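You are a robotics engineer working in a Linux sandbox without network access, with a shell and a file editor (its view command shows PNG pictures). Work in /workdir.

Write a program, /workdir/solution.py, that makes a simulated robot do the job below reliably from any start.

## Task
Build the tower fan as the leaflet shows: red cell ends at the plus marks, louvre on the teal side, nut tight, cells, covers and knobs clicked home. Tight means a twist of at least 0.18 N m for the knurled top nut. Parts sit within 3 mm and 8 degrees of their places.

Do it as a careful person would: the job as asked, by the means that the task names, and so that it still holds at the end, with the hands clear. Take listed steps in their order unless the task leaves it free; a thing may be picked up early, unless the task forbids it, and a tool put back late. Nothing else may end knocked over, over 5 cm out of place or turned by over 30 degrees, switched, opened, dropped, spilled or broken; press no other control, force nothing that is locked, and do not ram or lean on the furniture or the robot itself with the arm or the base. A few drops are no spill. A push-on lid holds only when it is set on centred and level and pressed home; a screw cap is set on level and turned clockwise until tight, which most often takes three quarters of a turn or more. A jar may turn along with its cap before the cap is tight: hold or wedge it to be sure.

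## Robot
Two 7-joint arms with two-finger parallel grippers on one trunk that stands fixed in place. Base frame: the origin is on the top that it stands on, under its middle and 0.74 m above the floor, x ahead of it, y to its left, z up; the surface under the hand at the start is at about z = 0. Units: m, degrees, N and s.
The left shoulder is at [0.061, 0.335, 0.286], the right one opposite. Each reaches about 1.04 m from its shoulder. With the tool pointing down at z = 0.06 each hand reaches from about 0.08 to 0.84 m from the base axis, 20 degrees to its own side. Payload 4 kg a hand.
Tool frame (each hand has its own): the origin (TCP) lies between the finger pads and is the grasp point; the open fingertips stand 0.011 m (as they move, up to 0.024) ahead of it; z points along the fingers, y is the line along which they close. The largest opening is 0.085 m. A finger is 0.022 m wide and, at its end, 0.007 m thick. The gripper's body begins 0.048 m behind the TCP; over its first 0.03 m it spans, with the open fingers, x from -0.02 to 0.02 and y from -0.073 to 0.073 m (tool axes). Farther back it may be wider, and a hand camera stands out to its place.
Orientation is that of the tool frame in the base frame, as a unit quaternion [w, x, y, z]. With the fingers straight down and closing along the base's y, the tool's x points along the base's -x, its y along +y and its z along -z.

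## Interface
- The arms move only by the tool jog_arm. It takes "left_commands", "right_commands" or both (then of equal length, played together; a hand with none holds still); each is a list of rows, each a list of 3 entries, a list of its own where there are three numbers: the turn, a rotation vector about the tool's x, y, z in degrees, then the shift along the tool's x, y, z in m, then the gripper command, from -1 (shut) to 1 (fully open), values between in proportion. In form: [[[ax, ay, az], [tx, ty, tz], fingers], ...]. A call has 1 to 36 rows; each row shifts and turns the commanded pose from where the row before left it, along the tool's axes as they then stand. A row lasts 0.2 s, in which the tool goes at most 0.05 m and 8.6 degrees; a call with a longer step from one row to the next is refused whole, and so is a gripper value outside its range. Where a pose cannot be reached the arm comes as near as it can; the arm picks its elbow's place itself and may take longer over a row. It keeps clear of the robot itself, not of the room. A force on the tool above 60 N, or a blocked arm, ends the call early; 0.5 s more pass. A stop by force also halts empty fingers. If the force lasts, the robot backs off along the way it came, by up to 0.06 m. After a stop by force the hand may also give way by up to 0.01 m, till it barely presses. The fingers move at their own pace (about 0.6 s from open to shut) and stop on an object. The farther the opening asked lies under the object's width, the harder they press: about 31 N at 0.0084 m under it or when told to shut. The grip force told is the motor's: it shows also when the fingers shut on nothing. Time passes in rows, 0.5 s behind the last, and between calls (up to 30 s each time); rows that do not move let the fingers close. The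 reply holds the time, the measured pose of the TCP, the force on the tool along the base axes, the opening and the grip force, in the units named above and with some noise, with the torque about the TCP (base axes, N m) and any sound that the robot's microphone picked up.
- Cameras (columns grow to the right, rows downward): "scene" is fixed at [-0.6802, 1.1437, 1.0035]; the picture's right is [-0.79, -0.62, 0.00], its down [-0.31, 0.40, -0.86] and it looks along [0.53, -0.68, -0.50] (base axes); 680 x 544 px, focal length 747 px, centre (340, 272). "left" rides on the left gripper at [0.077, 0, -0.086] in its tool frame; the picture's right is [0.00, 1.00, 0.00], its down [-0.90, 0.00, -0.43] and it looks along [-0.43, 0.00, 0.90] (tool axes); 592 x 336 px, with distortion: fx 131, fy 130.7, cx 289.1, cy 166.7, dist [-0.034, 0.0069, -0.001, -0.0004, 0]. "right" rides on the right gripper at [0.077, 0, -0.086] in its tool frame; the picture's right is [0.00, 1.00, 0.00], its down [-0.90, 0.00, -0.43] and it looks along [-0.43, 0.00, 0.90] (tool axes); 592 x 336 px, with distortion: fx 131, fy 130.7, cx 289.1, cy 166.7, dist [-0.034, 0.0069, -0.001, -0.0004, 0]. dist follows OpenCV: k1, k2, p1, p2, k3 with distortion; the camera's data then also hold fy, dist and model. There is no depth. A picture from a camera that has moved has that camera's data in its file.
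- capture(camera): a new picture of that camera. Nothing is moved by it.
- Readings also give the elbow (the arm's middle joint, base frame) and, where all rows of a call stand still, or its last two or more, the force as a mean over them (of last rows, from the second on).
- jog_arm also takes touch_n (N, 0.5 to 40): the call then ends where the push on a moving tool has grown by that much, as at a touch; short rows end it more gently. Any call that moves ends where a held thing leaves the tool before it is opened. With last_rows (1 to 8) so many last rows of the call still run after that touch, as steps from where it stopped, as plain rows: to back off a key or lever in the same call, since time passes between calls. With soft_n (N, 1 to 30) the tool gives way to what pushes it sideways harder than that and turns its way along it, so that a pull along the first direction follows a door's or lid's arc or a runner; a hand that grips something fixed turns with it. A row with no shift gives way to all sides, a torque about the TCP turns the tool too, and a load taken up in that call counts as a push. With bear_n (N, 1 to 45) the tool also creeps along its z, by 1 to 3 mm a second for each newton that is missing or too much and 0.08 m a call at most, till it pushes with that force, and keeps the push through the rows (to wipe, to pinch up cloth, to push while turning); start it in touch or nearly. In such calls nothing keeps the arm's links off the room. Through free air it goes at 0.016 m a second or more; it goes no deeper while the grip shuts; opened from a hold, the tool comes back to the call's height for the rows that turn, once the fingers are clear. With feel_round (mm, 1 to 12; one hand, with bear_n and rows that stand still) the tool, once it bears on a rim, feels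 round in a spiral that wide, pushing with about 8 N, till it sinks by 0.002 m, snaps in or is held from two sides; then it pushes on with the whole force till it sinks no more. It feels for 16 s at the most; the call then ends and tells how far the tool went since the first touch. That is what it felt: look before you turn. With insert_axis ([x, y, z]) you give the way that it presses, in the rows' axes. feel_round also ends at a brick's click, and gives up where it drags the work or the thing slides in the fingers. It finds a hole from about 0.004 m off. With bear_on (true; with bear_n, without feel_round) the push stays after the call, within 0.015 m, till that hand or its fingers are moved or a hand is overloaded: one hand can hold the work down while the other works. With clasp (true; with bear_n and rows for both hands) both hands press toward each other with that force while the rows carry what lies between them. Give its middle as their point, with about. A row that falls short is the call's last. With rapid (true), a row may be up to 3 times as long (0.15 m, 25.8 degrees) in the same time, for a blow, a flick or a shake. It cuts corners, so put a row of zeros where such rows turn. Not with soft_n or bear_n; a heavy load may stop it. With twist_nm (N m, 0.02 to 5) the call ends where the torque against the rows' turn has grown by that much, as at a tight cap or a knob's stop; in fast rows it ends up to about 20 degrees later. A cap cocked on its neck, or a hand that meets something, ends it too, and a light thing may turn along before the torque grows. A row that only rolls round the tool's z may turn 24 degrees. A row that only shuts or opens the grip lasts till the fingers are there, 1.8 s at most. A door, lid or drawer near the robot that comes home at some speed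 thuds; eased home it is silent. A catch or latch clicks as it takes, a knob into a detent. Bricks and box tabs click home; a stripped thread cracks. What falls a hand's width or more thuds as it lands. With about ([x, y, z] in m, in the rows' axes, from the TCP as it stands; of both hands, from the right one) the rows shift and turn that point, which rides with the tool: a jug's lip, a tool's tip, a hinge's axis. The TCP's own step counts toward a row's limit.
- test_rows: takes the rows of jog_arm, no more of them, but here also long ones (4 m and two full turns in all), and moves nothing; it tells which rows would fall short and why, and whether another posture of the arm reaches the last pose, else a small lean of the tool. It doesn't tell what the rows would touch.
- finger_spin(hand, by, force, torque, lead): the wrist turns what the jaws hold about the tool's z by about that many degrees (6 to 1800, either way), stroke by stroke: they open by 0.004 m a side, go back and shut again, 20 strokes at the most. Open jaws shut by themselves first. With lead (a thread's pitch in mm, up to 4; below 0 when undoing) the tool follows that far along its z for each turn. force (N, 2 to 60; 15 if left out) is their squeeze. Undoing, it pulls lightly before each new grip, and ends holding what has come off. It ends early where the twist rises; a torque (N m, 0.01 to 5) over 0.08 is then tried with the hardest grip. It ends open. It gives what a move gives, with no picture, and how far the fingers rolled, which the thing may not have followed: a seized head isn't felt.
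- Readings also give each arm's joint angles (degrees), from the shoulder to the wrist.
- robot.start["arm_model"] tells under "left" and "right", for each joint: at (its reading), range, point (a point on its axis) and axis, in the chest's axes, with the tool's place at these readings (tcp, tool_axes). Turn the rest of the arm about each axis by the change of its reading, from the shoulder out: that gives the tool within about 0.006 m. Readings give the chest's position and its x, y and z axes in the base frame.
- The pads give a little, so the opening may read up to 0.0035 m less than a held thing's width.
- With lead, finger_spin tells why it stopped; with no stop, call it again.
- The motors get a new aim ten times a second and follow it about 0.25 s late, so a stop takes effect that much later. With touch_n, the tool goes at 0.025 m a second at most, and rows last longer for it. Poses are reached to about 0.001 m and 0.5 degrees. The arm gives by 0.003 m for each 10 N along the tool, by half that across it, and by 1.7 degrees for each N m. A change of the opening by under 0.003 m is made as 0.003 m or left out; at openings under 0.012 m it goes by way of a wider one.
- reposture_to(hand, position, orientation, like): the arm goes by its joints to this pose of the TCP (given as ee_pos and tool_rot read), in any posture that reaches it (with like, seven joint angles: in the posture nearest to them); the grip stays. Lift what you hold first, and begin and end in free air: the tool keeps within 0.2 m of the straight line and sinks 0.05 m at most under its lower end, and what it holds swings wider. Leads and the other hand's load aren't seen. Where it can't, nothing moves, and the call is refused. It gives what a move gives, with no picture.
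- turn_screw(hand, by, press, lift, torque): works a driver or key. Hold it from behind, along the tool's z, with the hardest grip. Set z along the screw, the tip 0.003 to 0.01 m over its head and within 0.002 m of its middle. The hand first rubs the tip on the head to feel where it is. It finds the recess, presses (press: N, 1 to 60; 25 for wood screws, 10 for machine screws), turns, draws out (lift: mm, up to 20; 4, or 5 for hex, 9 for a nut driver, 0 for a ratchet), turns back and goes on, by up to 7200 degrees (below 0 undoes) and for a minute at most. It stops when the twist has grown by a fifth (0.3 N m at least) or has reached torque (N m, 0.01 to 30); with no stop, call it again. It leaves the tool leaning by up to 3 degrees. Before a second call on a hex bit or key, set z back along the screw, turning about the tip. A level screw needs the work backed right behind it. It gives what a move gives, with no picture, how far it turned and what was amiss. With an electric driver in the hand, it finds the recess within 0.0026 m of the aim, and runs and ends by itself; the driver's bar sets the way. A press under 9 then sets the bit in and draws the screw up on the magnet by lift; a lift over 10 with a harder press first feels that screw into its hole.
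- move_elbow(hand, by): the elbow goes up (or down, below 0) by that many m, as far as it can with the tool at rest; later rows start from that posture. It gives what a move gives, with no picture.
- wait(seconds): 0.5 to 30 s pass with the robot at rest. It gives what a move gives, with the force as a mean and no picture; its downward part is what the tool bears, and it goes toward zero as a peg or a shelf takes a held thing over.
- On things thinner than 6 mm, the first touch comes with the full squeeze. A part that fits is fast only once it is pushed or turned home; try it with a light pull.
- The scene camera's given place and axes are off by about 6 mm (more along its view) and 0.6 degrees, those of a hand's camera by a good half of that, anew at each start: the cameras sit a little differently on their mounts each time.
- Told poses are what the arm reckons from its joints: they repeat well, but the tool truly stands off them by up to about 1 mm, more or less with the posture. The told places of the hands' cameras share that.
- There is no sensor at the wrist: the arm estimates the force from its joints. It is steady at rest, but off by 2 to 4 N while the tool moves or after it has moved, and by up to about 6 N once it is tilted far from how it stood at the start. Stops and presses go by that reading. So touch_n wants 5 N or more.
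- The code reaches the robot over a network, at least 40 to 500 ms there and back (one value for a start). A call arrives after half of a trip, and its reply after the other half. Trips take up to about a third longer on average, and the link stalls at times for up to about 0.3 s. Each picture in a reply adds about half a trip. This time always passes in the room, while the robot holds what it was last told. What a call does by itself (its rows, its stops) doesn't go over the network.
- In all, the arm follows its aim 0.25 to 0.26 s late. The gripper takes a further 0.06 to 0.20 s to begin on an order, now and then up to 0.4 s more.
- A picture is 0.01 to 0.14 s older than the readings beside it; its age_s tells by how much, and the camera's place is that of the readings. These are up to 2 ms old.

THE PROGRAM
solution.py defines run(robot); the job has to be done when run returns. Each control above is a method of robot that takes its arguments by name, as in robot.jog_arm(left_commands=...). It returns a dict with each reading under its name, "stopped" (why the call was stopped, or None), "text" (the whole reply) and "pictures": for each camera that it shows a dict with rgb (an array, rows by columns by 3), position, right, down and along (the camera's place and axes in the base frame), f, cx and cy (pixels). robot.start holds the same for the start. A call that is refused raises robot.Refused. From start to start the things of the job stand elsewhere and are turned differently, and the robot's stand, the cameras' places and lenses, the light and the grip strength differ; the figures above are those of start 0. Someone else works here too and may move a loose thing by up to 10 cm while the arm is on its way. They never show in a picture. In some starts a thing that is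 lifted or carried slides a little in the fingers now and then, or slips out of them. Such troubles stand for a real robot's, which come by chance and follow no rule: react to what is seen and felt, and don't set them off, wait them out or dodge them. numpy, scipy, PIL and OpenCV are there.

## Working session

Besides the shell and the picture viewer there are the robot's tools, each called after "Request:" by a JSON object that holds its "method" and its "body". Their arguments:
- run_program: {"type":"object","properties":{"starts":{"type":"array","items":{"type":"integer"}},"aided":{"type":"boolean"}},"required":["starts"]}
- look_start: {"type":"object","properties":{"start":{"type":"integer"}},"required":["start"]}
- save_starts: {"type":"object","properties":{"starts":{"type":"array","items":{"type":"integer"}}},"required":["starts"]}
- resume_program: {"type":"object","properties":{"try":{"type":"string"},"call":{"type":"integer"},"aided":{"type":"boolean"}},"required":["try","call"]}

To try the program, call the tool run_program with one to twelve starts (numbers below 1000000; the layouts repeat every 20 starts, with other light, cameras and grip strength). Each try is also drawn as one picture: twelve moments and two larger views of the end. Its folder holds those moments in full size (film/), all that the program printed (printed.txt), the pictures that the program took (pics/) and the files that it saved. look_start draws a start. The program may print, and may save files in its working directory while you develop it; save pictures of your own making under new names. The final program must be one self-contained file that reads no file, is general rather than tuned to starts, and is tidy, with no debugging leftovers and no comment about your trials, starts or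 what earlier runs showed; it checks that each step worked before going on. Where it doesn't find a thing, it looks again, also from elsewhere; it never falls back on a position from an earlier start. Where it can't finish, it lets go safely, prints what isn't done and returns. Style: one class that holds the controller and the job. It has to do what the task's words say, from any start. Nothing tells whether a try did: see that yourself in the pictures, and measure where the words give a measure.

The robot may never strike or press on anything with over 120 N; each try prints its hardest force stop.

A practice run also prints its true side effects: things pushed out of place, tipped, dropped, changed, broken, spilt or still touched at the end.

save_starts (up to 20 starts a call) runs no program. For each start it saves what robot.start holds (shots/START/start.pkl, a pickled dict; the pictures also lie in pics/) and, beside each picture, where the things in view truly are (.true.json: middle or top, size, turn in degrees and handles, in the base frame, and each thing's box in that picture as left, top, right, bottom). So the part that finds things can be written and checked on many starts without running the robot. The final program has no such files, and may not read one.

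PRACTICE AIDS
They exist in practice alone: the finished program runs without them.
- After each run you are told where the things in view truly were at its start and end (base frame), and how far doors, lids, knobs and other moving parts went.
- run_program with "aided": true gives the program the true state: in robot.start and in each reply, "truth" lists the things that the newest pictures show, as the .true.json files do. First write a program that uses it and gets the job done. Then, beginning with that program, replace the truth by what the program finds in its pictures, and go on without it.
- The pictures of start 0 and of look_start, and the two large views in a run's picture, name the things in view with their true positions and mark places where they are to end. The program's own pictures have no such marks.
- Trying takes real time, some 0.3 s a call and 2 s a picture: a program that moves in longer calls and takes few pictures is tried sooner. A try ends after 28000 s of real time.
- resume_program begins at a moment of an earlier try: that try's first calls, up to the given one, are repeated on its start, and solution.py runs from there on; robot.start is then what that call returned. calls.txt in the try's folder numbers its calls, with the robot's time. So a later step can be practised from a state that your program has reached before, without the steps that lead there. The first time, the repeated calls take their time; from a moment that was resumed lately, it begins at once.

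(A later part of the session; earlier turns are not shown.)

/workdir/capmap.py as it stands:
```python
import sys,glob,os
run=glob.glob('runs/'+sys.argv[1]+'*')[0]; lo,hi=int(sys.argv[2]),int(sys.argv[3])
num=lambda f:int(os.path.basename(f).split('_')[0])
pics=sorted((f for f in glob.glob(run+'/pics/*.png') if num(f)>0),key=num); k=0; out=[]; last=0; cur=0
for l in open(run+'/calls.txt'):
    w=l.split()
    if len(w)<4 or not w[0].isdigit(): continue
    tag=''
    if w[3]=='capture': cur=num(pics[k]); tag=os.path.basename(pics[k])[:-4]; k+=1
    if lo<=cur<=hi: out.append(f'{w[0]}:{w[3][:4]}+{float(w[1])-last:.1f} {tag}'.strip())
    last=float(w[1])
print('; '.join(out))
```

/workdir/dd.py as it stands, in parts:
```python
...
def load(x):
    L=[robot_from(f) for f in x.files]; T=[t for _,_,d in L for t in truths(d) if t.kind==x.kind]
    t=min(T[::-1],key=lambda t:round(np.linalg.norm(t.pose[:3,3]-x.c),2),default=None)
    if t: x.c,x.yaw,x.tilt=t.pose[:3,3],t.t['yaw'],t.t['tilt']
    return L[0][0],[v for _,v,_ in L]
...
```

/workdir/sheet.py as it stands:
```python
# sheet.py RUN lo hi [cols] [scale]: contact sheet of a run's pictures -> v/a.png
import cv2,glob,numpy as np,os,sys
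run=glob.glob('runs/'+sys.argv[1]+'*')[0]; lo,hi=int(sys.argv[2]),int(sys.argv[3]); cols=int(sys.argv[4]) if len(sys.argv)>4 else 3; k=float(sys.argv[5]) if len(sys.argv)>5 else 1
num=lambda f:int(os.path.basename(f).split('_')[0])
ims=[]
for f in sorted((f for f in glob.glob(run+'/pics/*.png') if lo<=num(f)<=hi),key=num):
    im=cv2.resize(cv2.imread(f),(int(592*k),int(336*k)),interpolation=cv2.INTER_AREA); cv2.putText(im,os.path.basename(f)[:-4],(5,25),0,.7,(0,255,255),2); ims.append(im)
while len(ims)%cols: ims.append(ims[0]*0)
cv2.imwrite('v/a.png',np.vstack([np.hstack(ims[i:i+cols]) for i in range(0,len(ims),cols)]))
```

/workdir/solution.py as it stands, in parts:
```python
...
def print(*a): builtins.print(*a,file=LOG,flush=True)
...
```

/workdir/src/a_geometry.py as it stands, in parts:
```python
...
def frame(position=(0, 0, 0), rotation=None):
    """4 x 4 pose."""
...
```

Request:
{"method": "run_program", "body": {"starts": [1,2,3,4,5,6,7,9,10,11], "aided": true}}

```text
start 1: the program ran to its end; ended at 565 s after 213 calls; force stops 0; side effects: none; picture: runs/048_start1/film.png
truly, at the start (base frame, m): tower base middle [0.074, -0.168, 0.076], turned -153.0 degrees; ring motor middle [0.324, -0.15, 0.009], turned -136.0 degrees; top plate middle [0.325, -0.528, 0.011], turned 105.0 degrees; impeller drum middle [0.24, -0.17, 0.016], turned 32.0 degrees; impeller drum middle [0.08, -0.027, 0.016], turned -89.0 degrees; impeller drum middle [0.35, 0.228, 0.016], turned 168.0 degrees; grooved side middle [0.333, -0.268, 0.065], turned 77.0 degrees; grooved side middle [0.321, -0.317, 0.065], turned -103.0 degrees; slatted louvre middle [0.282, -0.391, 0.065], turned -103.0 degrees; intake mesh middle [0.328, -0.402,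 0.065], turned -103.0 degrees; knurled top nut middle [0.216, -0.273, 0.01], turned -161.0 degrees; tower cell middle [0.143, 0.027, 0.009], turned 124.0 degrees; cell cover middle [0.141, 0.159, 0.011], turned -16.0 degrees; tower cell middle [0.327, 0.101, 0.009], turned 76.0 degrees; cell cover middle [0.243, 0.302, 0.011], turned -68.0 degrees; fluted knob middle [0.177, -0.506, 0.007], turned -78.0 degrees
truly, at the end (base frame, m): tower base middle [0.074, -0.168, 0.076], turned -153.0 degrees; ring motor middle [0.159, 0.04, 0.009], turned 76.0 degrees; top plate middle [0.325, -0.528, 0.011], turned 105.0 degrees; impeller drum middle [0.211, -0.187, 0.016], turned 33.0 degrees; impeller drum middle [0.256, -0.048, 0.02], turned 0.0 degrees; impeller drum middle [0.336, 0.322, 0.016], turned -23.0 degrees; grooved side middle [0.333, -0.268, 0.065], turned 77.0 degrees; grooved side middle [0.321, -0.317, 0.065], turned -103.0 degrees; slatted louvre middle [0.282, -0.391, 0.065], turned -103.0 degrees; intake mesh middle [0.328, -0.402, 0.065], turned -103.0 degrees; knurled top nut middle [0.228, -0.254, 0.01], turned -85.0 degrees; tower cell middle [0.361, -0.06, 0.009], turned -102.0 degrees; cell cover middle [0.141, 0.159, 0.011], turned -16.0 degrees; fluted knob middle [0.246, -0.199, 0.007], turned 139.0 degrees; tower cell middle [0.298, 0.201, 0.009], turned 122.0 degrees; cell cover middle [0.243, 0.302, 0.011], turned -68.0 degrees

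start 2: the program ran to its end; ended at 471 s after 181 calls; force stops 0; side effects: none; picture: runs/048_start2/film.png
truly, at the start (base frame, m): tower base middle [0.28, -0.201, 0.076], turned -179.0 degrees; ring motor middle [0.347, 0.082, 0.009], turned -107.0 degrees; top plate middle [0.286, -0.341, 0.011], turned -177.0 degrees; impeller drum middle [0.418, -0.123, 0.016], turned 129.0 degrees; impeller drum middle [0.336, 0.152, 0.016], turned 174.0 degrees; impeller drum middle [0.404, 0.004, 0.016], turned -105.0 degrees; grooved side middle [0.273, -0.442, 0.065], turned 104.0 degrees; grooved side middle [0.286, -0.49, 0.065], turned -76.0 degrees; slatted louvre middle [0.285, -0.574, 0.065], turned -76.0 degrees; intake mesh middle [0.332, -0.562, 0.065], turned -76.0 degrees; tower cell middle [0.154, -0.014, 0.009], turned 137.0 degrees; cell cover middle [0.061, 0.112, 0.011], turned -98.0 degrees; fluted knob middle [0.195, -0.609, 0.007], turned 85.0 degrees; tower cell middle [0.251, 0.039, 0.009], turned 89.0 degrees; cell cover middle [0.177, 0.16, 0.011], turned 72.0 degrees; fluted knob middle [-0.005, -0.583, 0.007], turned -179.0 degrees
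truly, at the end (base frame, m): tower base middle [0.28, -0.201, 0.076], turned -179.0 degrees; ring motor middle [0.334, 0.03, 0.009], turned -109.0 degrees; top plate middle [0.286, -0.341, 0.011], turned -177.0 degrees; impeller drum middle [0.246, 0.26, 0.02], turned -52.0 degrees; impeller drum middle [0.27, 0.164, 0.02], turned 178.0 degrees; impeller drum middle [0.37, 0.308, 0.016], turned 122.0 degrees; grooved side middle [0.273, -0.442, 0.065], turned 104.0 degrees; grooved side middle [0.286, -0.49, 0.065], turned -76.0 degrees; intake mesh middle [0.332, -0.562, 0.065], turned -76.0 degrees; tower cell middle [0.137, -0.155, 0.009], turned -175.0 degrees; cell cover middle [0.061, 0.112, 0.011], turned -98.0 degrees; fluted knob middle [0.233, 0.337, 0.008], turned -60.0 degrees; tower cell middle [0.246, -0.043, 0.009], turned -113.0 degrees; cell cover middle [0.177, 0.16, 0.011], turned 72.0 degrees; fluted knob middle [-0.005, -0.583, 0.007], turned -179.0 degrees; carton of drums middle [0.593, 0.325, 0.055], turned -92.0 degrees

start 3: the program ran to its end; ended at 521 s after 200 calls; force stops 0; side effects: none; picture: runs/048_start3/film.png
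truly, at the start (base frame, m): tower base middle [0.333, -0.246, 0.076], turned 179.0 degrees; ring motor middle [0.353, -0.04, 0.009], turned -158.0 degrees; top plate middle [0.18, -0.319, 0.011], turned 9.0 degrees; impeller drum middle [0.213, -0.221, 0.016], turned 39.0 degrees; impeller drum middle [0.26, 0.084, 0.016], turned 115.0 degrees; impeller drum middle [0.126, -0.078, 0.016], turned -84.0 degrees; grooved side middle [0.31, -0.367, 0.065], turned 108.0 degrees; grooved side middle [0.326, -0.415, 0.065], turned -72.0 degrees; slatted louvre middle [0.331, -0.498, 0.065], turned -72.0 degrees; intake mesh middle [0.377, -0.483, 0.065], turned -72.0 degrees; tower cell middle [0.272, -0.066, 0.009], turned 5.0 degrees; cell cover middle [0.105, 0.128, 0.011], turned 114.0 degrees; fluted knob middle [0.209, -0.581, 0.007], turned -178.0 degrees; tower cell middle [0.219, 0.032, 0.009], turned 178.0 degrees; cell cover middle [0.351, 0.172, 0.011], turned 97.0 degrees; fluted knob middle [0.315, -0.692, 0.007], turned -148.0 degrees
truly, at the end (base frame, m): tower base middle [0.333, -0.246, 0.076], turned 179.0 degrees; ring motor middle [0.326, 0.063, 0.009], turned -177.0 degrees; top plate middle [0.18, -0.319, 0.011], turned 9.0 degrees; impeller drum middle [0.334, 0.305, 0.016], turned -168.0 degrees; impeller drum middle [0.225, 0.212, 0.016], turned 86.0 degrees; impeller drum middle [0.147, -0.229, 0.016], turned -22.0 degrees; grooved side middle [0.326, -0.415, 0.065], turned -72.0 degrees; slatted louvre middle [0.331, -0.498, 0.065], turned -72.0 degrees; intake mesh middle [0.377, -0.483, 0.065], turned -72.0 degrees; tower cell middle [0.267, -0.038, 0.009], turned 125.0 degrees; cell cover middle [0.105, 0.128, 0.011], turned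 114.0 degrees; fluted knob middle [0.161, 0.268, 0.007], turned 127.0 degrees; tower cell middle [0.173, 0.017, 0.009], turned 150.0 degrees; cell cover middle [0.351, 0.172, 0.011], turned 97.0 degrees; fluted knob middle [0.25, 0.306, 0.007], turned 166.0 degrees; carton of trim rings middle [0.599, 0.555, 0.055], turned -88.0 degrees

start 4: the program ran to its end; ended at 582 s after 225 calls; force stops 0; side effects: none; picture: runs/048_start4/film.png
truly, at the start (base frame, m): tower base middle [0.217, -0.185, 0.076], turned 169.0 degrees; ring motor middle [0.367, -0.19, 0.009], turned -141.0 degrees; top plate middle [0.074, -0.567, 0.011], turned -121.0 degrees; impeller drum middle [0.342, 0.206, 0.016], turned -101.0 degrees; impeller drum middle [0.215, 0.324, 0.016], turned -114.0 degrees; impeller drum middle [0.421, 0.381, 0.016], turned -134.0 degrees; grooved side middle [0.35, -0.328, 0.065], turned 119.0 degrees; grooved side middle [0.374, -0.372, 0.065], turned -61.0 degrees; slatted louvre middle [0.394, -0.453, 0.065], turned -61.0 degrees; intake mesh middle [0.436, -0.43, 0.065], turned -61.0 degrees; knurled top nut middle [0.122, -0.382, 0.01], turned -11.0 degrees; tower cell middle [0.035, 0.111, 0.009], turned -144.0 degrees; cell cover middle [0.282, 0.109, 0.011], turned -105.0 degrees; fluted knob middle [0.18, -0.45, 0.007], turned -158.0 degrees; tower cell middle [0.244, -0.007, 0.009], turned -99.0 degrees; cell cover middle [0.2, 0.193, 0.011], turned -52.0 degrees
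truly, at the end (base frame, m): tower base middle [0.217, -0.185, 0.076], turned 169.0 degrees; ring motor middle [0.162, -0.016, 0.009], turned -57.0 degrees; top plate middle [0.074, -0.567, 0.011], turned -121.0 degrees; impeller drum middle [0.375, 0.203, 0.016], turned -55.0 degrees; impeller drum middle [0.28, 0.285, 0.016], turned -94.0 degrees; impeller drum middle [0.151, 0.079, 0.016], turned 80.0 degrees; grooved side middle [0.35, -0.328, 0.065], turned 119.0 degrees; grooved side middle [0.374, -0.372, 0.065], turned -61.0 degrees; slatted louvre middle [0.394, -0.453, 0.065], turned -61.0 degrees; intake mesh middle [0.436, -0.43, 0.065], turned -61.0 degrees; knurled top nut middle [0.122, -0.382, 0.01], turned -11.0 degrees; tower cell middle [0.349, 0.322, 0.009], turned 59.0 degrees; cell cover middle [0.282, 0.109, 0.011], turned -105.0 degrees; fluted knob middle [0.119, 0.332, 0.007], turned 168.0 degrees; tower cell middle [0.36, -0.079, 0.009], turned -95.0 degrees; cell cover middle [0.2, 0.193, 0.011], turned -52.0 degrees

start 5: the program ran to its end; ended at 748 s after 270 calls; force stops 0; side effects: none; picture: runs/048_start5/film.png
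truly, at the start (base frame, m): tower base middle [0.16, 0.014, 0.076], turned 119.0 degrees; ring motor middle [0.28, -0.05, 0.009], turned -89.0 degrees; top plate middle [0.16, -0.164, 0.011], turned -119.0 degrees; impeller drum middle [0.388, 0.131, 0.016], turned 65.0 degrees; impeller drum middle [0.37, -0.18, 0.016], turned -60.0 degrees; impeller drum middle [0.345, 0.286, 0.016], turned 161.0 degrees; grooved side middle [0.344, -0.267, 0.065], turned 86.0 degrees; grooved side middle [0.34, -0.317, 0.065], turned -94.0 degrees; slatted louvre middle [0.313, -0.396, 0.065], turned -94.0 degrees; intake mesh middle [0.361, -0.4, 0.065], turned -94.0 degrees; knurled top nut middle [0.253, -0.371, 0.01], turned -131.0 degrees; tower cell middle [0.086, 0.157, 0.009], turned -98.0 degrees; cell cover middle [0.227, 0.156, 0.011], turned -99.0 degrees; fluted knob middle [0.139, -0.462, 0.007], turned 146.0 degrees; tower cell middle [0.288, 0.127, 0.009], turned 73.0 degrees; cell cover middle [0.222, 0.278, 0.011], turned 120.0 degrees
truly, at the end (base frame, m): tower base middle [0.146, -0.043, 0.076], turned 118.0 degrees; ring motor middle [0.31, 0.162, 0.009], turned -59.0 degrees; top plate middle [0.16, -0.164, 0.011], turned -119.0 degrees; grooved side middle [0.344, -0.267, 0.065], turned 86.0 degrees; grooved side middle [0.34, -0.317, 0.065], turned -94.0 degrees; slatted louvre middle [0.313, -0.396, 0.065], turned -94.0 degrees; intake mesh middle [0.361, -0.4, 0.065], turned -94.0 degrees; knurled top nut middle [0.253, -0.371, 0.01], turned -131.0 degrees; tower cell middle [0.281, -0.138, 0.009], turned 53.0 degrees; cell cover middle [0.227, 0.156, 0.011], turned -99.0 degrees; fluted knob middle [0.234, -0.232, 0.007], turned -135.0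 degrees; tower cell middle [0.297, 0.298, 0.009], turned 103.0 degrees; cell cover middle [0.222, 0.278, 0.011], turned 120.0 degrees; fluted knob middle [0.266, 0.026, 0.007], turned -142.0 degrees; slotted block middle [0.339, -0.342, 0.012], turned -94.0 degrees; carton of drums middle [0.593, 0.425, 0.055], turned -92.0 degrees

start 6: the program ran to its end; ended at 516 s after 209 calls; force stops 0; side effects: none; picture: runs/048_start6/film.png
truly, at the start (base frame, m): tower base middle [0.257, -0.153, 0.076], turned -140.0 degrees; ring motor middle [0.111, -0.25, 0.009], turned -169.0 degrees; top plate middle [0.423, -0.318, 0.011], turned -97.0 degrees; impeller drum middle [0.048, -0.098, 0.016], turned 157.0 degrees; impeller drum middle [0.318, -0.326, 0.016], turned -70.0 degrees; impeller drum middle [0.262, 0.065, 0.016], turned 16.0 degrees; grooved side middle [0.349, -0.449, 0.065], turned 110.0 degrees; grooved side middle [0.366, -0.496, 0.065], turned -70.0 degrees; slatted louvre middle [0.373, -0.58, 0.065], turned -70.0 degrees; intake mesh middle [0.418, -0.564, 0.065], turned -70.0 degrees; knurled top nut middle [0.255, -0.472, 0.01], turned -151.0 degrees; tower cell middle [0.149, 0.031, 0.009], turned 106.0 degrees; cell cover middle [0.1, 0.177, 0.011], turned 26.0 degrees; fluted knob middle [0.176, -0.452, 0.007], turned -135.0 degrees; tower cell middle [0.391, -0.032, 0.009], turned -129.0 degrees; cell cover middle [0.343, 0.134, 0.011], turned -72.0 degrees
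truly, at the end (base frame, m): tower base middle [0.257, -0.153, 0.076], turned -140.0 degrees; ring motor middle [0.193, -0.256, 0.009], turned 135.0 degrees; top plate middle [0.423, -0.318, 0.011], turned -97.0 degrees; impeller drum middle [0.284, 0.043, 0.016], turned -87.0 degrees; impeller drum middle [0.236, 0.198, 0.016], turned 106.0 degrees; grooved side middle [0.349, -0.449, 0.065], turned 110.0 degrees; grooved side middle [0.366, -0.496, 0.065], turned -70.0 degrees; slatted louvre middle [0.373, -0.58, 0.065], turned -70.0 degrees; intake mesh middle [0.418, -0.564, 0.065], turned -70.0 degrees; knurled top nut middle [0.372, 0.014, 0.01], turned 22.0 degrees; tower cell middle [0.198, 0.278, 0.009], turned -168.0 degrees; cell cover middle [0.1, 0.177, 0.011], turned 26.0 degrees; fluted knob middle [0.325, -0.252, 0.007], turned -96.0 degrees; tower cell middle [0.126, -0.088, 0.009], turned -71.0 degrees; cell cover middle [0.343, 0.134, 0.011], turned -72.0 degrees; fluted knob middle [0.376, -0.05, 0.007], turned -134.0 degrees

start 7: the program ran to its end; ended at 477 s after 195 calls; force stops 0; side effects: none; picture: runs/048_start7/film.png
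truly, at the start (base frame, m): tower base middle [0.155, -0.185, 0.076], turned 18.0 degrees; ring motor middle [0.095, 0.009, 0.009], turned -162.0 degrees; top plate middle [0.231, -0.489, 0.011], turned 23.0 degrees; impeller drum middle [0.433, -0.056, 0.016], turned 64.0 degrees; impeller drum middle [0.295, -0.145, 0.016], turned -177.0 degrees; impeller drum middle [0.271, 0.24, 0.016], turned -128.0 degrees; grooved side middle [0.365, -0.287, 0.065], turned 93.0 degrees; grooved side middle [0.368, -0.337, 0.065], turned -87.0 degrees; slatted louvre middle [0.351, -0.419, 0.065], turned -87.0 degrees; intake mesh middle [0.399, -0.417, 0.065], turned -87.0 degrees; tower cell middle [0.158, -0.039, 0.009], turned -68.0 degrees; cell cover middle [0.194, 0.15, 0.011], turned 83.0 degrees; tower cell middle [0.24, -0.055, 0.009], turned -129.0 degrees; cell cover middle [0.326, 0.113, 0.011], turned 101.0 degrees; fluted knob middle [0.259, -0.696, 0.007], turned 116.0 degrees; carton of louvres middle [0.593, -0.525, 0.085], turned -89.0 degrees
truly, at the end (base frame, m): tower base middle [0.155, -0.185, 0.076], turned 18.0 degrees; ring motor middle [0.176, 0.256, 0.009], turned -129.0 degrees; top plate middle [0.231, -0.489, 0.011], turned 23.0 degrees; impeller drum middle [0.368, 0.257, 0.016], turned 82.0 degrees; impeller drum middle [0.338, -0.006, 0.016], turned 110.0 degrees; impeller drum middle [0.259, 0.273, 0.016], turned -95.0 degrees; grooved side middle [0.365, -0.287, 0.065], turned 93.0 degrees; grooved side middle [0.368, -0.337, 0.065], turned -87.0 degrees; slatted louvre middle [0.351, -0.419, 0.065], turned -87.0 degrees; intake mesh middle [0.399, -0.417, 0.065], turned -87.0 degrees; tower cell middle [0.294, -0.212, 0.009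], turned 116.0 degrees; cell cover middle [0.194, 0.15, 0.011], turned 83.0 degrees; fluted knob middle [0.231, 0.042, 0.007], turned -35.0 degrees; tower cell middle [0.239, -0.078, 0.009], turned -147.0 degrees; cell cover middle [0.326, 0.113, 0.011], turned 101.0 degrees; fluted knob middle [0.183, -0.024, 0.007], turned 120.0 degrees

start 9: the program ran to its end; ended at 588 s after 219 calls; force stops 0; side effects: none; picture: runs/048_start9/film.png
truly, at the start (base frame, m): tower base middle [0.198, -0.208, 0.076], turned 67.0 degrees; ring motor middle [0.41, -0.155, 0.009], turned 159.0 degrees; top plate middle [0.221, -0.413, 0.011], turned 4.0 degrees; impeller drum middle [0.253, 0.093, 0.016], turned -1.0 degrees; impeller drum middle [0.36, 0.27, 0.016], turned 121.0 degrees; grooved side middle [0.402, -0.336, 0.065], turned 63.0 degrees; grooved side middle [0.379, -0.381, 0.065], turned -117.0 degrees; slatted louvre middle [0.323, -0.443, 0.065], turned -117.0 degrees; intake mesh middle [0.366, -0.465, 0.065], turned -117.0 degrees; knurled top nut middle [0.207, -0.531, 0.01], turned -54.0 degrees; cell cover middle [0.138, 0.063, 0.011], turned -39.0 degrees; fluted knob middle [0.261, -0.574, 0.007], turned 96.0 degrees; tower cell middle [0.236, -0.04, 0.009], turned -116.0 degrees; cell cover middle [0.274, 0.179, 0.011], turned 90.0 degrees; fluted knob middle [0.286, -0.658, 0.007], turned -12.0 degrees; carton of louvres middle [0.593, -0.525, 0.085], turned -89.0 degrees
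truly, at the end (base frame, m): tower base middle [0.198, -0.208, 0.076], turned 67.0 degrees; ring motor middle [0.377, -0.066, 0.009], turned -145.0 degrees; top plate middle [0.221, -0.413, 0.011], turned 4.0 degrees; impeller drum middle [0.308, 0.229, 0.02], turned -70.0 degrees; impeller drum middle [0.317, 0.086, 0.02], turned 34.0 degrees; grooved side middle [0.402, -0.336, 0.065], turned 63.0 degrees; grooved side middle [0.379, -0.381, 0.065], turned -117.0 degrees; slatted louvre middle [0.323, -0.443, 0.065], turned -117.0 degrees; intake mesh middle [0.366, -0.465, 0.065], turned -117.0 degrees; knurled top nut middle [0.214, -0.019, 0.01], turned -130.0 degrees; tower cell middle [0.31, -0.146, 0.009], turned -32.0 degrees; cell cover middle [0.138, 0.063, 0.011], turned -39.0 degrees; fluted knob middle [0.425, 0.056, 0.007], turned -90.0 degrees; tower cell middle [0.164, 0.266, 0.009], turned 167.0 degrees; cell cover middle [0.274, 0.179, 0.011], turned 90.0 degrees; fluted knob middle [0.335, 0.3, 0.007], turned -114.0 degrees

start 10: the program ran to its end; ended at 569 s after 212 calls; force stops 0; side effects: none; picture: runs/048_start10/film.png
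truly, at the start (base frame, m): tower base middle [0.196, 0.023, 0.076], turned -28.0 degrees; ring motor middle [0.111, -0.216, 0.009], turned 176.0 degrees; top plate middle [0.214, -0.206, 0.011], turned 156.0 degrees; impeller drum middle [0.384, 0.079, 0.016], turned -66.0 degrees; impeller drum middle [0.063, 0.224, 0.016], turned -145.0 degrees; grooved side middle [0.303, -0.307, 0.065], turned 117.0 degrees; grooved side middle [0.326, -0.351, 0.065], turned -63.0 degrees; slatted louvre middle [0.344, -0.433, 0.065], turned -63.0 degrees; intake mesh middle [0.386, -0.411, 0.065], turned -63.0 degrees; knurled top nut middle [0.051, -0.244, 0.01], turned -90.0 degrees; tower cell middle [-0.002, 0.177, 0.009], turned -64.0 degrees; cell cover middle [0.154, 0.23, 0.011], turned 111.0 degrees; fluted knob middle [0.159, -0.338, 0.007], turned -34.0 degrees; tower cell middle [0.253, 0.175, 0.009], turned -95.0 degrees; cell cover middle [0.197, 0.407, 0.011], turned 166.0 degrees; fluted knob middle [0.172, -0.445, 0.007], turned -178.0 degrees
truly, at the end (base frame, m): tower base middle [0.196, 0.023, 0.076], turned -28.0 degrees; ring motor middle [0.246, -0.089, 0.009], turned -3.0 degrees; top plate middle [0.214, -0.206, 0.011], turned 156.0 degrees; impeller drum middle [0.365, 0.046, 0.016], turned -80.0 degrees; impeller drum middle [0.361, 0.187, 0.02], turned 62.0 degrees; impeller drum middle [0.335, -0.097, 0.016], turned 29.0 degrees; grooved side middle [0.303, -0.307, 0.065], turned 117.0 degrees; grooved side middle [0.326, -0.351, 0.065], turned -63.0 degrees; knurled top nut middle [0.051, -0.244, 0.01], turned -90.0 degrees; cell cover middle [0.154, 0.23, 0.011], turned 111.0 degrees; fluted knob middle [0.373, -0.239, 0.007], turned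 92.0 degrees; tower cell middle [0.274, 0.195, 0.009], turned -100.0 degrees; cell cover middle [0.197, 0.407, 0.011], turned 166.0 degrees; fluted knob middle [0.297, 0.299, 0.007], turned 45.0 degrees; carton of drums middle [0.543, 0.475, 0.055], turned -92.0 degrees; slotted block middle [0.337, -0.373, 0.012], turned -63.0 degrees

start 11: the program ran to its end; ended at 520 s after 188 calls; force stops 0; side effects: none; picture: runs/048_start11/film.png
truly, at the start (base frame, m): tower base middle [0.215, -0.206, 0.076], turned -9.0 degrees; ring motor middle [0.082, 0.202, 0.009], turned -4.0 degrees; top plate middle [0.065, -0.214, 0.011], turned 141.0 degrees; impeller drum middle [0.334, -0.187, 0.016], turned -23.0 degrees; impeller drum middle [0.111, 0.052, 0.016], turned -122.0 degrees; impeller drum middle [0.36, 0.274, 0.016], turned 104.0 degrees; grooved side middle [0.321, -0.382, 0.065], turned 81.0 degrees; grooved side middle [0.313, -0.432, 0.065], turned -99.0 degrees; slatted louvre middle [0.279, -0.508, 0.065], turned -99.0 degrees; intake mesh middle [0.327, -0.516, 0.065], turned -99.0 degrees; knurled top nut middle [0.213, -0.424, 0.01], turned 67.0 degrees; tower cell middle [0.164, -0.069, 0.009], turned -152.0 degrees; cell cover middle [0.191, 0.296, 0.011], turned 23.0 degrees; fluted knob middle [0.089, -0.534, 0.007], turned -125.0 degrees; tower cell middle [0.314, 0.0, 0.009], turned 134.0 degrees; cell cover middle [0.182, 0.184, 0.011], turned -67.0 degrees
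truly, at the end (base frame, m): tower base middle [0.215, -0.206, 0.076], turned -9.0 degrees; ring motor middle [0.269, 0.132, 0.009], turned -41.0 degrees; top plate middle [0.065, -0.214, 0.011], turned 141.0 degrees; impeller drum middle [0.205, 0.001, 0.016], turned -166.0 degrees; impeller drum middle [0.327, 0.221, 0.02], turned 171.0 degrees; impeller drum middle [0.363, 0.16, 0.016], turned 79.0 degrees; grooved side middle [0.321, -0.382, 0.065], turned 81.0 degrees; grooved side middle [0.313, -0.432, 0.065], turned -99.0 degrees; slatted louvre middle [0.279, -0.508, 0.065], turned -99.0 degrees; intake mesh middle [0.327, -0.516, 0.065], turned -99.0 degrees; knurled top nut middle [0.213, -0.424, 0.01], turned 67.0 degrees; tower cell middle [0.331, 0.289, 0.009], turned 35.0 degrees; cell cover middle [0.191, 0.296, 0.011], turned 23.0 degrees; fluted knob middle [0.311, -0.244, 0.007], turned -121.0 degrees; tower cell middle [0.336, -0.145, 0.009], turned 160.0 degrees; cell cover middle [0.182, 0.184, 0.011], turned -67.0 degrees
```

```bash
cd /workdir && cp final_v11.py solution.py && cat runs/048_*/log.txt | grep -v "^ROLL\|^END" | sort | uniq -c; python - <<'E'
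import glob,collections
D=collections.defaultdict(list)
for f in glob.glob('/workdir/runs/048_*/log.txt'):
    for l in open(f):
        w=l.split()
        if w and w[0]=='ROLL': D[(w[2],w[3],w[1])].append(w[4])
for k in sorted(D): print(k,sorted(D[k],key=lambda x:9999 if x=='None' else int(x)))
E
```

```text
      7 cannot take nut
      1 looking round: the base does not show alike in all pictures
      1 setback the right arm finds no free way
('0.014', '0.08', 'cell') ['1', '1', '3', '3', '7', '10']
('0.014', '0.08', 'drum') ['2', '4', '5', '6', '8', '8', '9', '11', '11', '37']
('0.014', '0.08', 'knob') ['6', '6', '11', '14', '15']
('0.014', '0.08', 'motor') ['4', '5', '11', '13']
('0.014', '0.08', 'nut') ['3', '8']
('0.014', '0.16', 'cell') ['9', '15', '16', '19', '29']
('0.014', '0.16', 'drum') ['9', '10', '10', '13', '16', '21', '39', '40', '40', '54']
('0.014', '0.16', 'knob') ['8', '10', '10', '13', '13', '36', '50', '59']
('0.014', '0.16', 'motor') ['3', '10', '11', '13', '14']
('0.04', '0.16', 'cell') ['23', '27', '42', '48', '56', '60', '62', '63', '142']
('0.04', '0.16', 'drum') ['10', '15', '19', '26', '27', '31', '34', '38', '39', '47']
('0.04', '0.16', 'knob') ['22', '25', '33', '60', '66', 'None']
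('0.04', '0.16', 'motor') ['40']
('0.04', '0.16', 'nut') ['13']
```

```bash
cd /workdir && ls runs/047_start249/pics | grep png | sort -n | head -40 | tr '\n' ' '; echo; python capmap.py 047_start249 40 110; grep -h "LOST" runs/04[0-5]_*/log.txt runs/03[0-9]_*/log.txt 2>/dev/null | cut -c1-90 | awk '{print $3}' | sort | uniq -c; grep -h -B1 "LOST" runs/04[0-5]_*/log.txt | cut -c1-120 | head -70
```

```text
000_left.png 000_right.png 000_scene.png 008_left.png 011_left.png 016_left.png 020_left.png 025_right.png 028_right.png 033_right.png 037_right.png 041_right.png 043_right.png 046_right.png 048_right.png 056_left.png 059_left.png 061_left.png 064_left.png 071_left.png 084_left.png 089_left.png 093_left.png 097_left.png 102_left.png 107_left.png 112_left.png 116_right.png 120_right.png 123_right.png 127_right.png 131_right.png 136_right.png 139_right.png 146_right.png 151_right.png 159_left.png 165_left.png 169_left.png 179_left.png 
33:capt+0.0 041_right; 34:jog_+3.2; 35:capt+0.1 043_right; 36:jog_+3.1; 37:capt+0.1 046_right; 38:jog_+3.2; 39:capt+0.0 048_right; 40:jog_+7.8; 41:jog_+5.5; 42:repo+1.7; 43:jog_+2.2; 44:jog_+1.2; 45:capt+0.0 056_left; 46:jog_+3.2; 47:capt+0.1 059_left; 48:jog_+3.2; 49:capt+0.0 061_left; 50:jog_+3.2; 51:capt+0.0 064_left; 52:jog_+31.6; 53:jog_+1.2; 54:repo+1.8; 55:jog_+1.2; 56:jog_+1.6; 57:capt+0.0 071_left; 58:jog_+1.3; 59:jog_+2.6; 60:jog_+1.4; 61:jog_+1.1; 62:jog_+1.4; 63:repo+7.0; 64:jog_+2.5; 65:jog_+1.0; 66:jog_+2.2; 67:jog_+0.8; 68:capt+0.0 084_left; 69:repo+3.6; 70:repo+3.8; 71:jog_+0.7; 72:capt+0.1 089_left; 73:repo+5.8; 74:jog_+0.8; 75:capt+0.0 093_left; 76:jog_+2.4; 77:repo+2.1; 78:jog_+0.8; 79:capt+0.1 097_left; 80:repo+3.9; 81:repo+3.6; 82:jog_+0.7; 83:capt+0.1 102_left; 84:jog_+7.5; 85:jog_+3.8; 86:jog_+0.7; 87:capt+0.1 107_left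; 88:jog_+2.0; 89:repo+4.8; 90:jog_+0.7
     14 jog_arm
      1 reposture_to
  grasp left pitch 24 / 24 [-33.0, -267.0, 10.0] w 24.0 40.0 cost 2.1
  LOST 442 jog_arm [-33.0, -262.0, 73.0] after 6.5 s  stopped in row 3 (left hand): the held thing left the tool; the co
--
  grasp left pitch -35 / -35 [346.0, 383.0, 8.0] w 40.0 56.0 cost 1.8
  LOST 196 jog_arm [287.0, -35.0, 197.0] after 14.0 s  heard: thud stopped in row 9 (left hand): the held thing left the
--
  grasp left pitch -35 / -35 [243.0, 259.0, 16.0] w 39.0 55.0 cost 0.9
  LOST 310 jog_arm [267.0, -69.0, 196.0] after 11.7 s  heard: thud stopped in row 10 (left hand): the held thing left th
--
  grasp right pitch -36 / -36 [55.0, -463.0, 7.0] w 16.0 32.0 cost 2.3
  LOST 698 reposture_to [264.0, -266.0, 194.0] after 14.2 s heard: thud stopped (right hand): the held thing left the to
--
  grasp right pitch -30 / -30 [111.0, -5.0, 9.0] w 18.0 34.0 cost 2.5
  LOST 99 jog_arm [218.0, -60.0, 182.0] after 9.1 s  heard: thud stopped in row 4 (right hand): the held thing left the 
--
  grasp right pitch -30 / -30 [173.0, -439.0, 10.0] w 24.0 40.0 cost 1.8
  LOST 539 jog_arm [275.0, -424.0, 163.0] after 9.5 s  heard: thud stopped in row 3 (right hand): the held thing left th
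--
  grasp right pitch 0 / 0 [285.0, -489.0, 65.0] w 54.0 70.0 cost 0.5
  LOST 328 jog_arm [338.0, -369.0, 257.0] after 11.9 s  heard: thud stopped in row 5 (right hand): the held thing left t
--
  grasp left pitch 24 / 24 [219.0, 32.0, 9.0] w 18.0 34.0 cost 3.1
  LOST 110 jog_arm [200.0, 32.0, 141.0] after 8.9 s  heard: thud stopped in row 4 (left hand): the held thing left the t
```

```bash
cd /workdir && python - <<'E'
import glob,os,collections,pickle,numpy as np
C=collections.Counter(); dur=[]
for run in sorted(glob.glob('runs/045_*')):
    calls={}; last=0
    for l in open(run+'/calls.txt'):
        w=l.split()
        if len(w)>=4 and w[0].isdigit(): calls[int(w[0])]=(w[3],float(w[1])-last); last=float(w[1])
    caps=sorted((int(os.path.basename(f).split('_')[1]),os.path.basename(f)[9:-4]) for f in glob.glob(run+'/cap_*.pkl'))
    for (a,ta),(b,tb) in zip(caps,caps[1:]):
        if ta.startswith('take_') and tb.startswith('put_'):
            r=[round(calls[i][1],1) for i in range(a,b) if calls[i][0]=='reposture_to']
            C[(tb[4:],'all')]+=1; C[(tb[4:],'repo')]+=bool(r); C[(tb[4:],'long')]+=any(x>2.5 for x in r); dur+=r
for k in sorted({k[0] for k in C}): print(k,C[k,'all'],C[k,'repo'],C[k,'long'])
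print(sorted(dur))
E
python - <<'E'
import json,glob,numpy as np
for n in (71,84):
    j=json.load(open(glob.glob(f'/workdir/runs/047_start249/pics/{n:03d}_*.json')[0])); print(n,np.round(j['position'],3),np.round(j['along'],2),np.round(j['right'],2))
E
```

```text
side 2 2 1
[2.0, 2.4, 5.5]
71 [ 0.249 -0.013  0.183] [-0.02 -0.02 -1.  ] [ 0.9  -0.43 -0.  ]
84 [0.298 0.129 0.378] [-0.26  0.06 -0.96] [-0.23 -0.97 -0.  ]
```

```bash
cd /workdir && ls runs/045_start217 | grep cap_ | sed -n 15,30p | tr '\n' ' '; python - <<'E'
import glob,os,collections,pickle,numpy as np
C=collections.Counter(); dur=[]
for run in sorted(glob.glob('runs/045_*')):
    calls={}; last=0
    for l in open(run+'/calls.txt'):
        w=l.split()
        if len(w)>=4 and w[0].isdigit(): calls[int(w[0])]=(w[3],float(w[1])-last); last=float(w[1])
    caps=sorted((int(os.path.basename(f).split('_')[1]),os.path.basename(f)[9:-4]) for f in glob.glob(run+'/cap_*.pkl'))
    for (a,ta),(b,tb) in zip(caps,caps[1:]):
        if ta.startswith('take_') and tb.startswith('put_'): pass
    held=[(int(os.path.basename(f).split('_')[1]),pickle.load(open(f,'rb'))) for f in sorted(glob.glob(run+'/cap_*.pkl'))]
    for (a,da),(b,db) in zip(held,held[1:]):
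        if not da['held'] and db['held']:
            k=db['things'][db['held']['part']][0]
            r=[round(calls[i][1],1) for i in range(a,b) if calls[i][0]=='reposture_to']
            C[(k,'all')]+=1; C[(k,'repo')]+=bool(r); C[(k,'long')]+=any(x>2.5 for x in r); dur+=r
for k in sorted({k[0] for k in C}): print(k,C[k,'all'],C[k,'repo'],C[k,'long'])
print(sorted(dur))
E
```

```text
side 2 2 1
[2.0, 2.4, 5.5]ls: cannot access 'runs/045_start217': No such file or directory
```

```bash
cd /workdir && ls runs | grep -E "^04[0-5]" | tr '\n' ' '; cat > repocount.py <<'E'
import glob,os,collections,pickle,numpy as np,sys
C=collections.Counter(); dur=[]
for run in sorted(glob.glob('runs/'+sys.argv[1]+'_*')):
    calls={}; last=0
    for l in open(run+'/calls.txt'):
        w=l.split()
        if len(w)>=4 and w[0].isdigit(): calls[int(w[0])]=(w[3],float(w[1])-last); last=float(w[1])
    caps=sorted((int(os.path.basename(f).split('_')[1]),os.path.basename(f)[9:-4]) for f in glob.glob(run+'/cap_*.pkl'))
    for (a,ta),(b,tb) in zip(caps,caps[1:]):
        if ta.startswith('take_') and tb.startswith('put_'):
            r=[round(calls[i][1],1) for i in range(a,b) if calls[i][0]=='reposture_to']
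            C[(tb[4:],'all')]+=1; C[(tb[4:],'repo')]+=bool(r); C[(tb[4:],'long')]+=any(x>2.8 for x in r); dur+=r
for k in sorted({k[0] for k in C}): print(k,C[k,'all'],C[k,'repo'],C[k,'long'])
print(np.histogram(dur,[0,1.5,2,2.5,3,4,5,6,7,8,20]))
E
for r in 043 044; do python repocount.py $r; done
```

```text
042_start200 042_start204 043_start205 043_start206 043_start207 043_start208 043_start209 043_start210 043_start211 043_start212 043_start213 043_start214 043_start215 043_start216 044_start214 044_start217 044_start218 044_start219 044_start220 044_start221 044_start222 044_start223 044_start224 044_start225 044_start226 044_start227 045_start222 (array([0, 0, 0, 0, 0, 0, 0, 0, 0, 0]), array([ 0. ,  1.5,  2. ,  2.5,  3. ,  4. ,  5. ,  6. ,  7. ,  8. , 20. ]))
cell 24 4 3
cover 24 3 0
drum 36 1 0
knob 24 9 5
louvre 12 3 3
mesh 12 5 4
motor 12 1 0
nut 12 2 1
plate 12 4 4
side 24 5 4
(array([0, 4, 7, 2, 4, 4, 5, 4, 3, 5]), array([ 0. ,  1.5,  2. ,  2.5,  3. ,  4. ,  5. ,  6. ,  7. ,  8. , 20. ]))
```

```bash
cd /workdir && export OMP_NUM_THREADS=1 && cat > /tmp/z.py <<'E'
exec(open('/workdir/off.py').read())
import json,os
run='runs/047_start249'; A=[]
num=lambda f:int(os.path.basename(f).split('_')[0])
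fs=sorted((f for f in glob.glob(run+'/pics/*.json') if 'true' not in f and 'scene' not in f and 80<=num(f)<=2100),key=num)
out=[]
for f in fs:
    j=json.load(open(f)); v=SimpleNamespace(pose=frame(j['position'],np.column_stack([j[k] for k in ('right','down','along')])),lens=(j['f'],j['fy'],j['cx'],j['cy'],*j['dist']))
    p=np.array(j['position']); a=np.array(j['along']); hit=p-a*p[2]/a[2]
    out.append(f"{num(f)}{f.split('_')[-1][0]}({hit[0]*100:.0f},{hit[1]*100:.0f};{p[2]*100:.0f})" if p[2]<0.29 else '.')
print(' '.join(out))
E
python /tmp/z.py | sed 's/\(\. \)\+/| /g'; python sheet.py 047_start249 84 139 4 0.75
```

```text
| 146r(27,-18;12) 151r(28,-18;12) 159l(28,-16;12) 165l(27,-16;12) 169l(27,-17;12) 179l(15,-26;18) 187l(23,-27;18) 192l(27,-22;18) 198l(20,-17;20) 204l(14,-18;18) 216r(33,-46;18) 225l(42,-46;21) 232r(43,-37;21) 237r(38,-34;18) 242r(33,-40;20) | 261r(47,15;15) 267r(47,16;14) 275r(46,17;22) | 289r(22,-3;27) 296r(41,-6;27) 301r(51,11;27) 307r(37,26;27) 312r(19,17;27) 323r(1,-83;12) 329r(1,-83;12) 334r(2,-83;11) 340r(2,-81;12) 345r(1,-82;11) 356r(-10,-74;12) 361r(-9,-74;11) 366r(-9,-73;12) 371r(-10,-72;12) 377r(-10,-73;11) | 392l(46,30;18) 402r(47,31;14) 411l(46,32;22) | 424r(-2,-13;7) 433r(1,-76;21) 436r(21,-30;6) 439r(20,-31;6) 450r(20,-33;13) | 514r(27,-18;12) 521r(28,-18;12) 527l(29,-17;12) 532l(28,-16;12) 537l(27,-17;12) 546l(15,-26;18) 553l(23,-27;18) 558l(27,-22;18) 563l(20,-14;18) 569l(13,-18;18) 581r(31,-44;20) 586r(36,-47;18) 593l(42,-45;20) 599r(41,-35;18) 604r(33,-34;20) | 623r(47,16;14) 627r(47,16;14) 634r(46,17;22) | 648r(26,-5;27) 652r(46,-3;27) 657r(49,16;27) 662r(32,26;27) 667r(18,12;27) | 683r(47,-72;14) 688r(47,-71;14) | 711r(47,25;15) 715r(47,26;14) | 779r(27,-17;12) 784r(28,-18;12) 792l(29,-17;12) 797l(28,-16;12) 802l(27,-16;12) 810l(14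,-24;18) 816l(21,-28;18) 821l(27,-22;18) 826l(22,-17;20) 831l(15,-16;18) 844r(32,-46;18) 852l(41,-46;21) 858r(41,-39;24) 863r(37,-33;18) 868r(33,-39;23) | 884r(47,15;14) 889r(47,16;14) | 905r(5,-83;12) 909r(6,-84;12) 915r(7,-82;12) 921r(6,-82;12) 926r(5,-82;12) 935r(-0,-81;12) 939r(1,-81;12) 944r(1,-80;12) 949r(0,-79;12) 955r(-1,-80;12) 963r(-10,-78;12) 969r(-9,-78;11) 975r(-9,-78;11) 981r(-9,-77;11) 986r(-11,-77;12) 992r(-11,-66;10) | 1058r(-11,-73;12) 1063r(-10,-73;12) 1068r(-10,-72;12) 1075r(-10,-71;12) 1080r(-11,-72;12) 1090l(13,-24;18) 1095l(21,-28;18) 1101l(27,-22;18) 1106l(22,-17;20) 1111l(15,-16;18) 1123r(33,-46;18) 1131l(41,-46;21) 1137r(41,-39;23) 1142r(37,-33;18) 1147r(33,-39;23) | 1162r(47,16;15) 1166r(47,16;14) | 1185r(4,-84;12) 1191r(5,-84;12) 1196r(6,-83;12) 1202r(6,-82;12) 1207r(4,-82;12) 1215r(-12,-102;25) 1220r(4,-100;25) 1225r(7,-84;25) 1230r(-7,-76;25) 1236r(-19,-88;25) 1245r(-1,-85;12) 1249r(-0,-85;12) 1254r(0,-83;12) 1260r(-1,-83;12) 1265r(-2,-84;12) | 1339r(48,10;18) 1344r(49,11;14) 1349r(48,12;22) | 1364r(-12,-73;12) 1370r(-11,-73;12) 1375r(-10,-73;12) 1381r(-10,-71;12) 1386r(-11,-72;12) 1396l(13,-22;18) 1401l(19,-28;18) 1408l(26,-24;18) 1413l(23,-18;20) 1418l(17,-15;18) 1428r(33,-46;18) 1436l(42,-46;21) 1443r(43,-37;20) 1448r(38,-34;18) 1453r(33,-40;20) | 1467l(47,15;18) 1474r(47,16;12) 1479r(46,17;22) | 1493r(27,-8;28) 1498r(47,-4;28) 1504r(49,17;28) 1509r(31,25;28) 1515r(17,10;28) | 1530l(48,22;22) 1538r(48,23;14) 1545l(48,24;22) | 1557r(-11,-70;18) | 1619r(-11,-69;12) 1624r(-9,-68;12) 1629r(-9,-67;12) 1634r(-11,-67;12) 1640r(-11,-68;12) 1650l(15,-26;18) 1656l(23,-27;18) 1662l(27,-22;18) 1667l(21,-17;20) 1673l(14,-17;18) 1684r(33,-47;18) 1692l(42,-45;20) 1698r(42,-35;18) 1702r(38,-34;17) 1707r(33,-39;20) | 1725r(47,16;14) 1730r(47,16;14) 1736r(46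,17;22) | 1749r(32,-8;28) 1754r(53,-6;28) 1759r(58,14;28) 1764r(40,25;28) 1769r(27,17;28) 1779r(3,-83;11) 1785r(4,-83;12) 1790r(5,-83;11) 1796r(5,-82;12) 1801r(3,-82;12) 1810r(1,-96;24) 1816r(15,-104;24) 1821r(27,-93;24) 1826r(20,-78;24) 1831r(4,-80;24) 1839r(-3,-83;12) 1845r(-2,-83;12) 1851r(-1,-83;12) 1856r(-1,-82;12) 1862r(-2,-82;12) 1870r(-11,-74;11) 1875r(-10,-74;12) 1880r(-9,-74;11) 1886r(-10,-73;12) 1892r(-11,-73;11) | 1953r(54,11;18) 1967r(31,-13;20) 1973l(24,-7;10) 1982l(3,-48;24) 1985l(14,-23;8) 1990l(14,-23;9) 1994l(14,-22;9) 2003l(11,-30;13) 2016r(9,10;10) 2025r(11,-52;24) 2028r(22,-27;9) 2038r(21,-30;16) 2048l(27,24;10) 2057l(3,-49;24) 2060l(14,-23;9) 2070l(13,-26;15) 2082r(41,-21;10) 2090r(-11,-25;24) 2093r(-6,-24;21)
```

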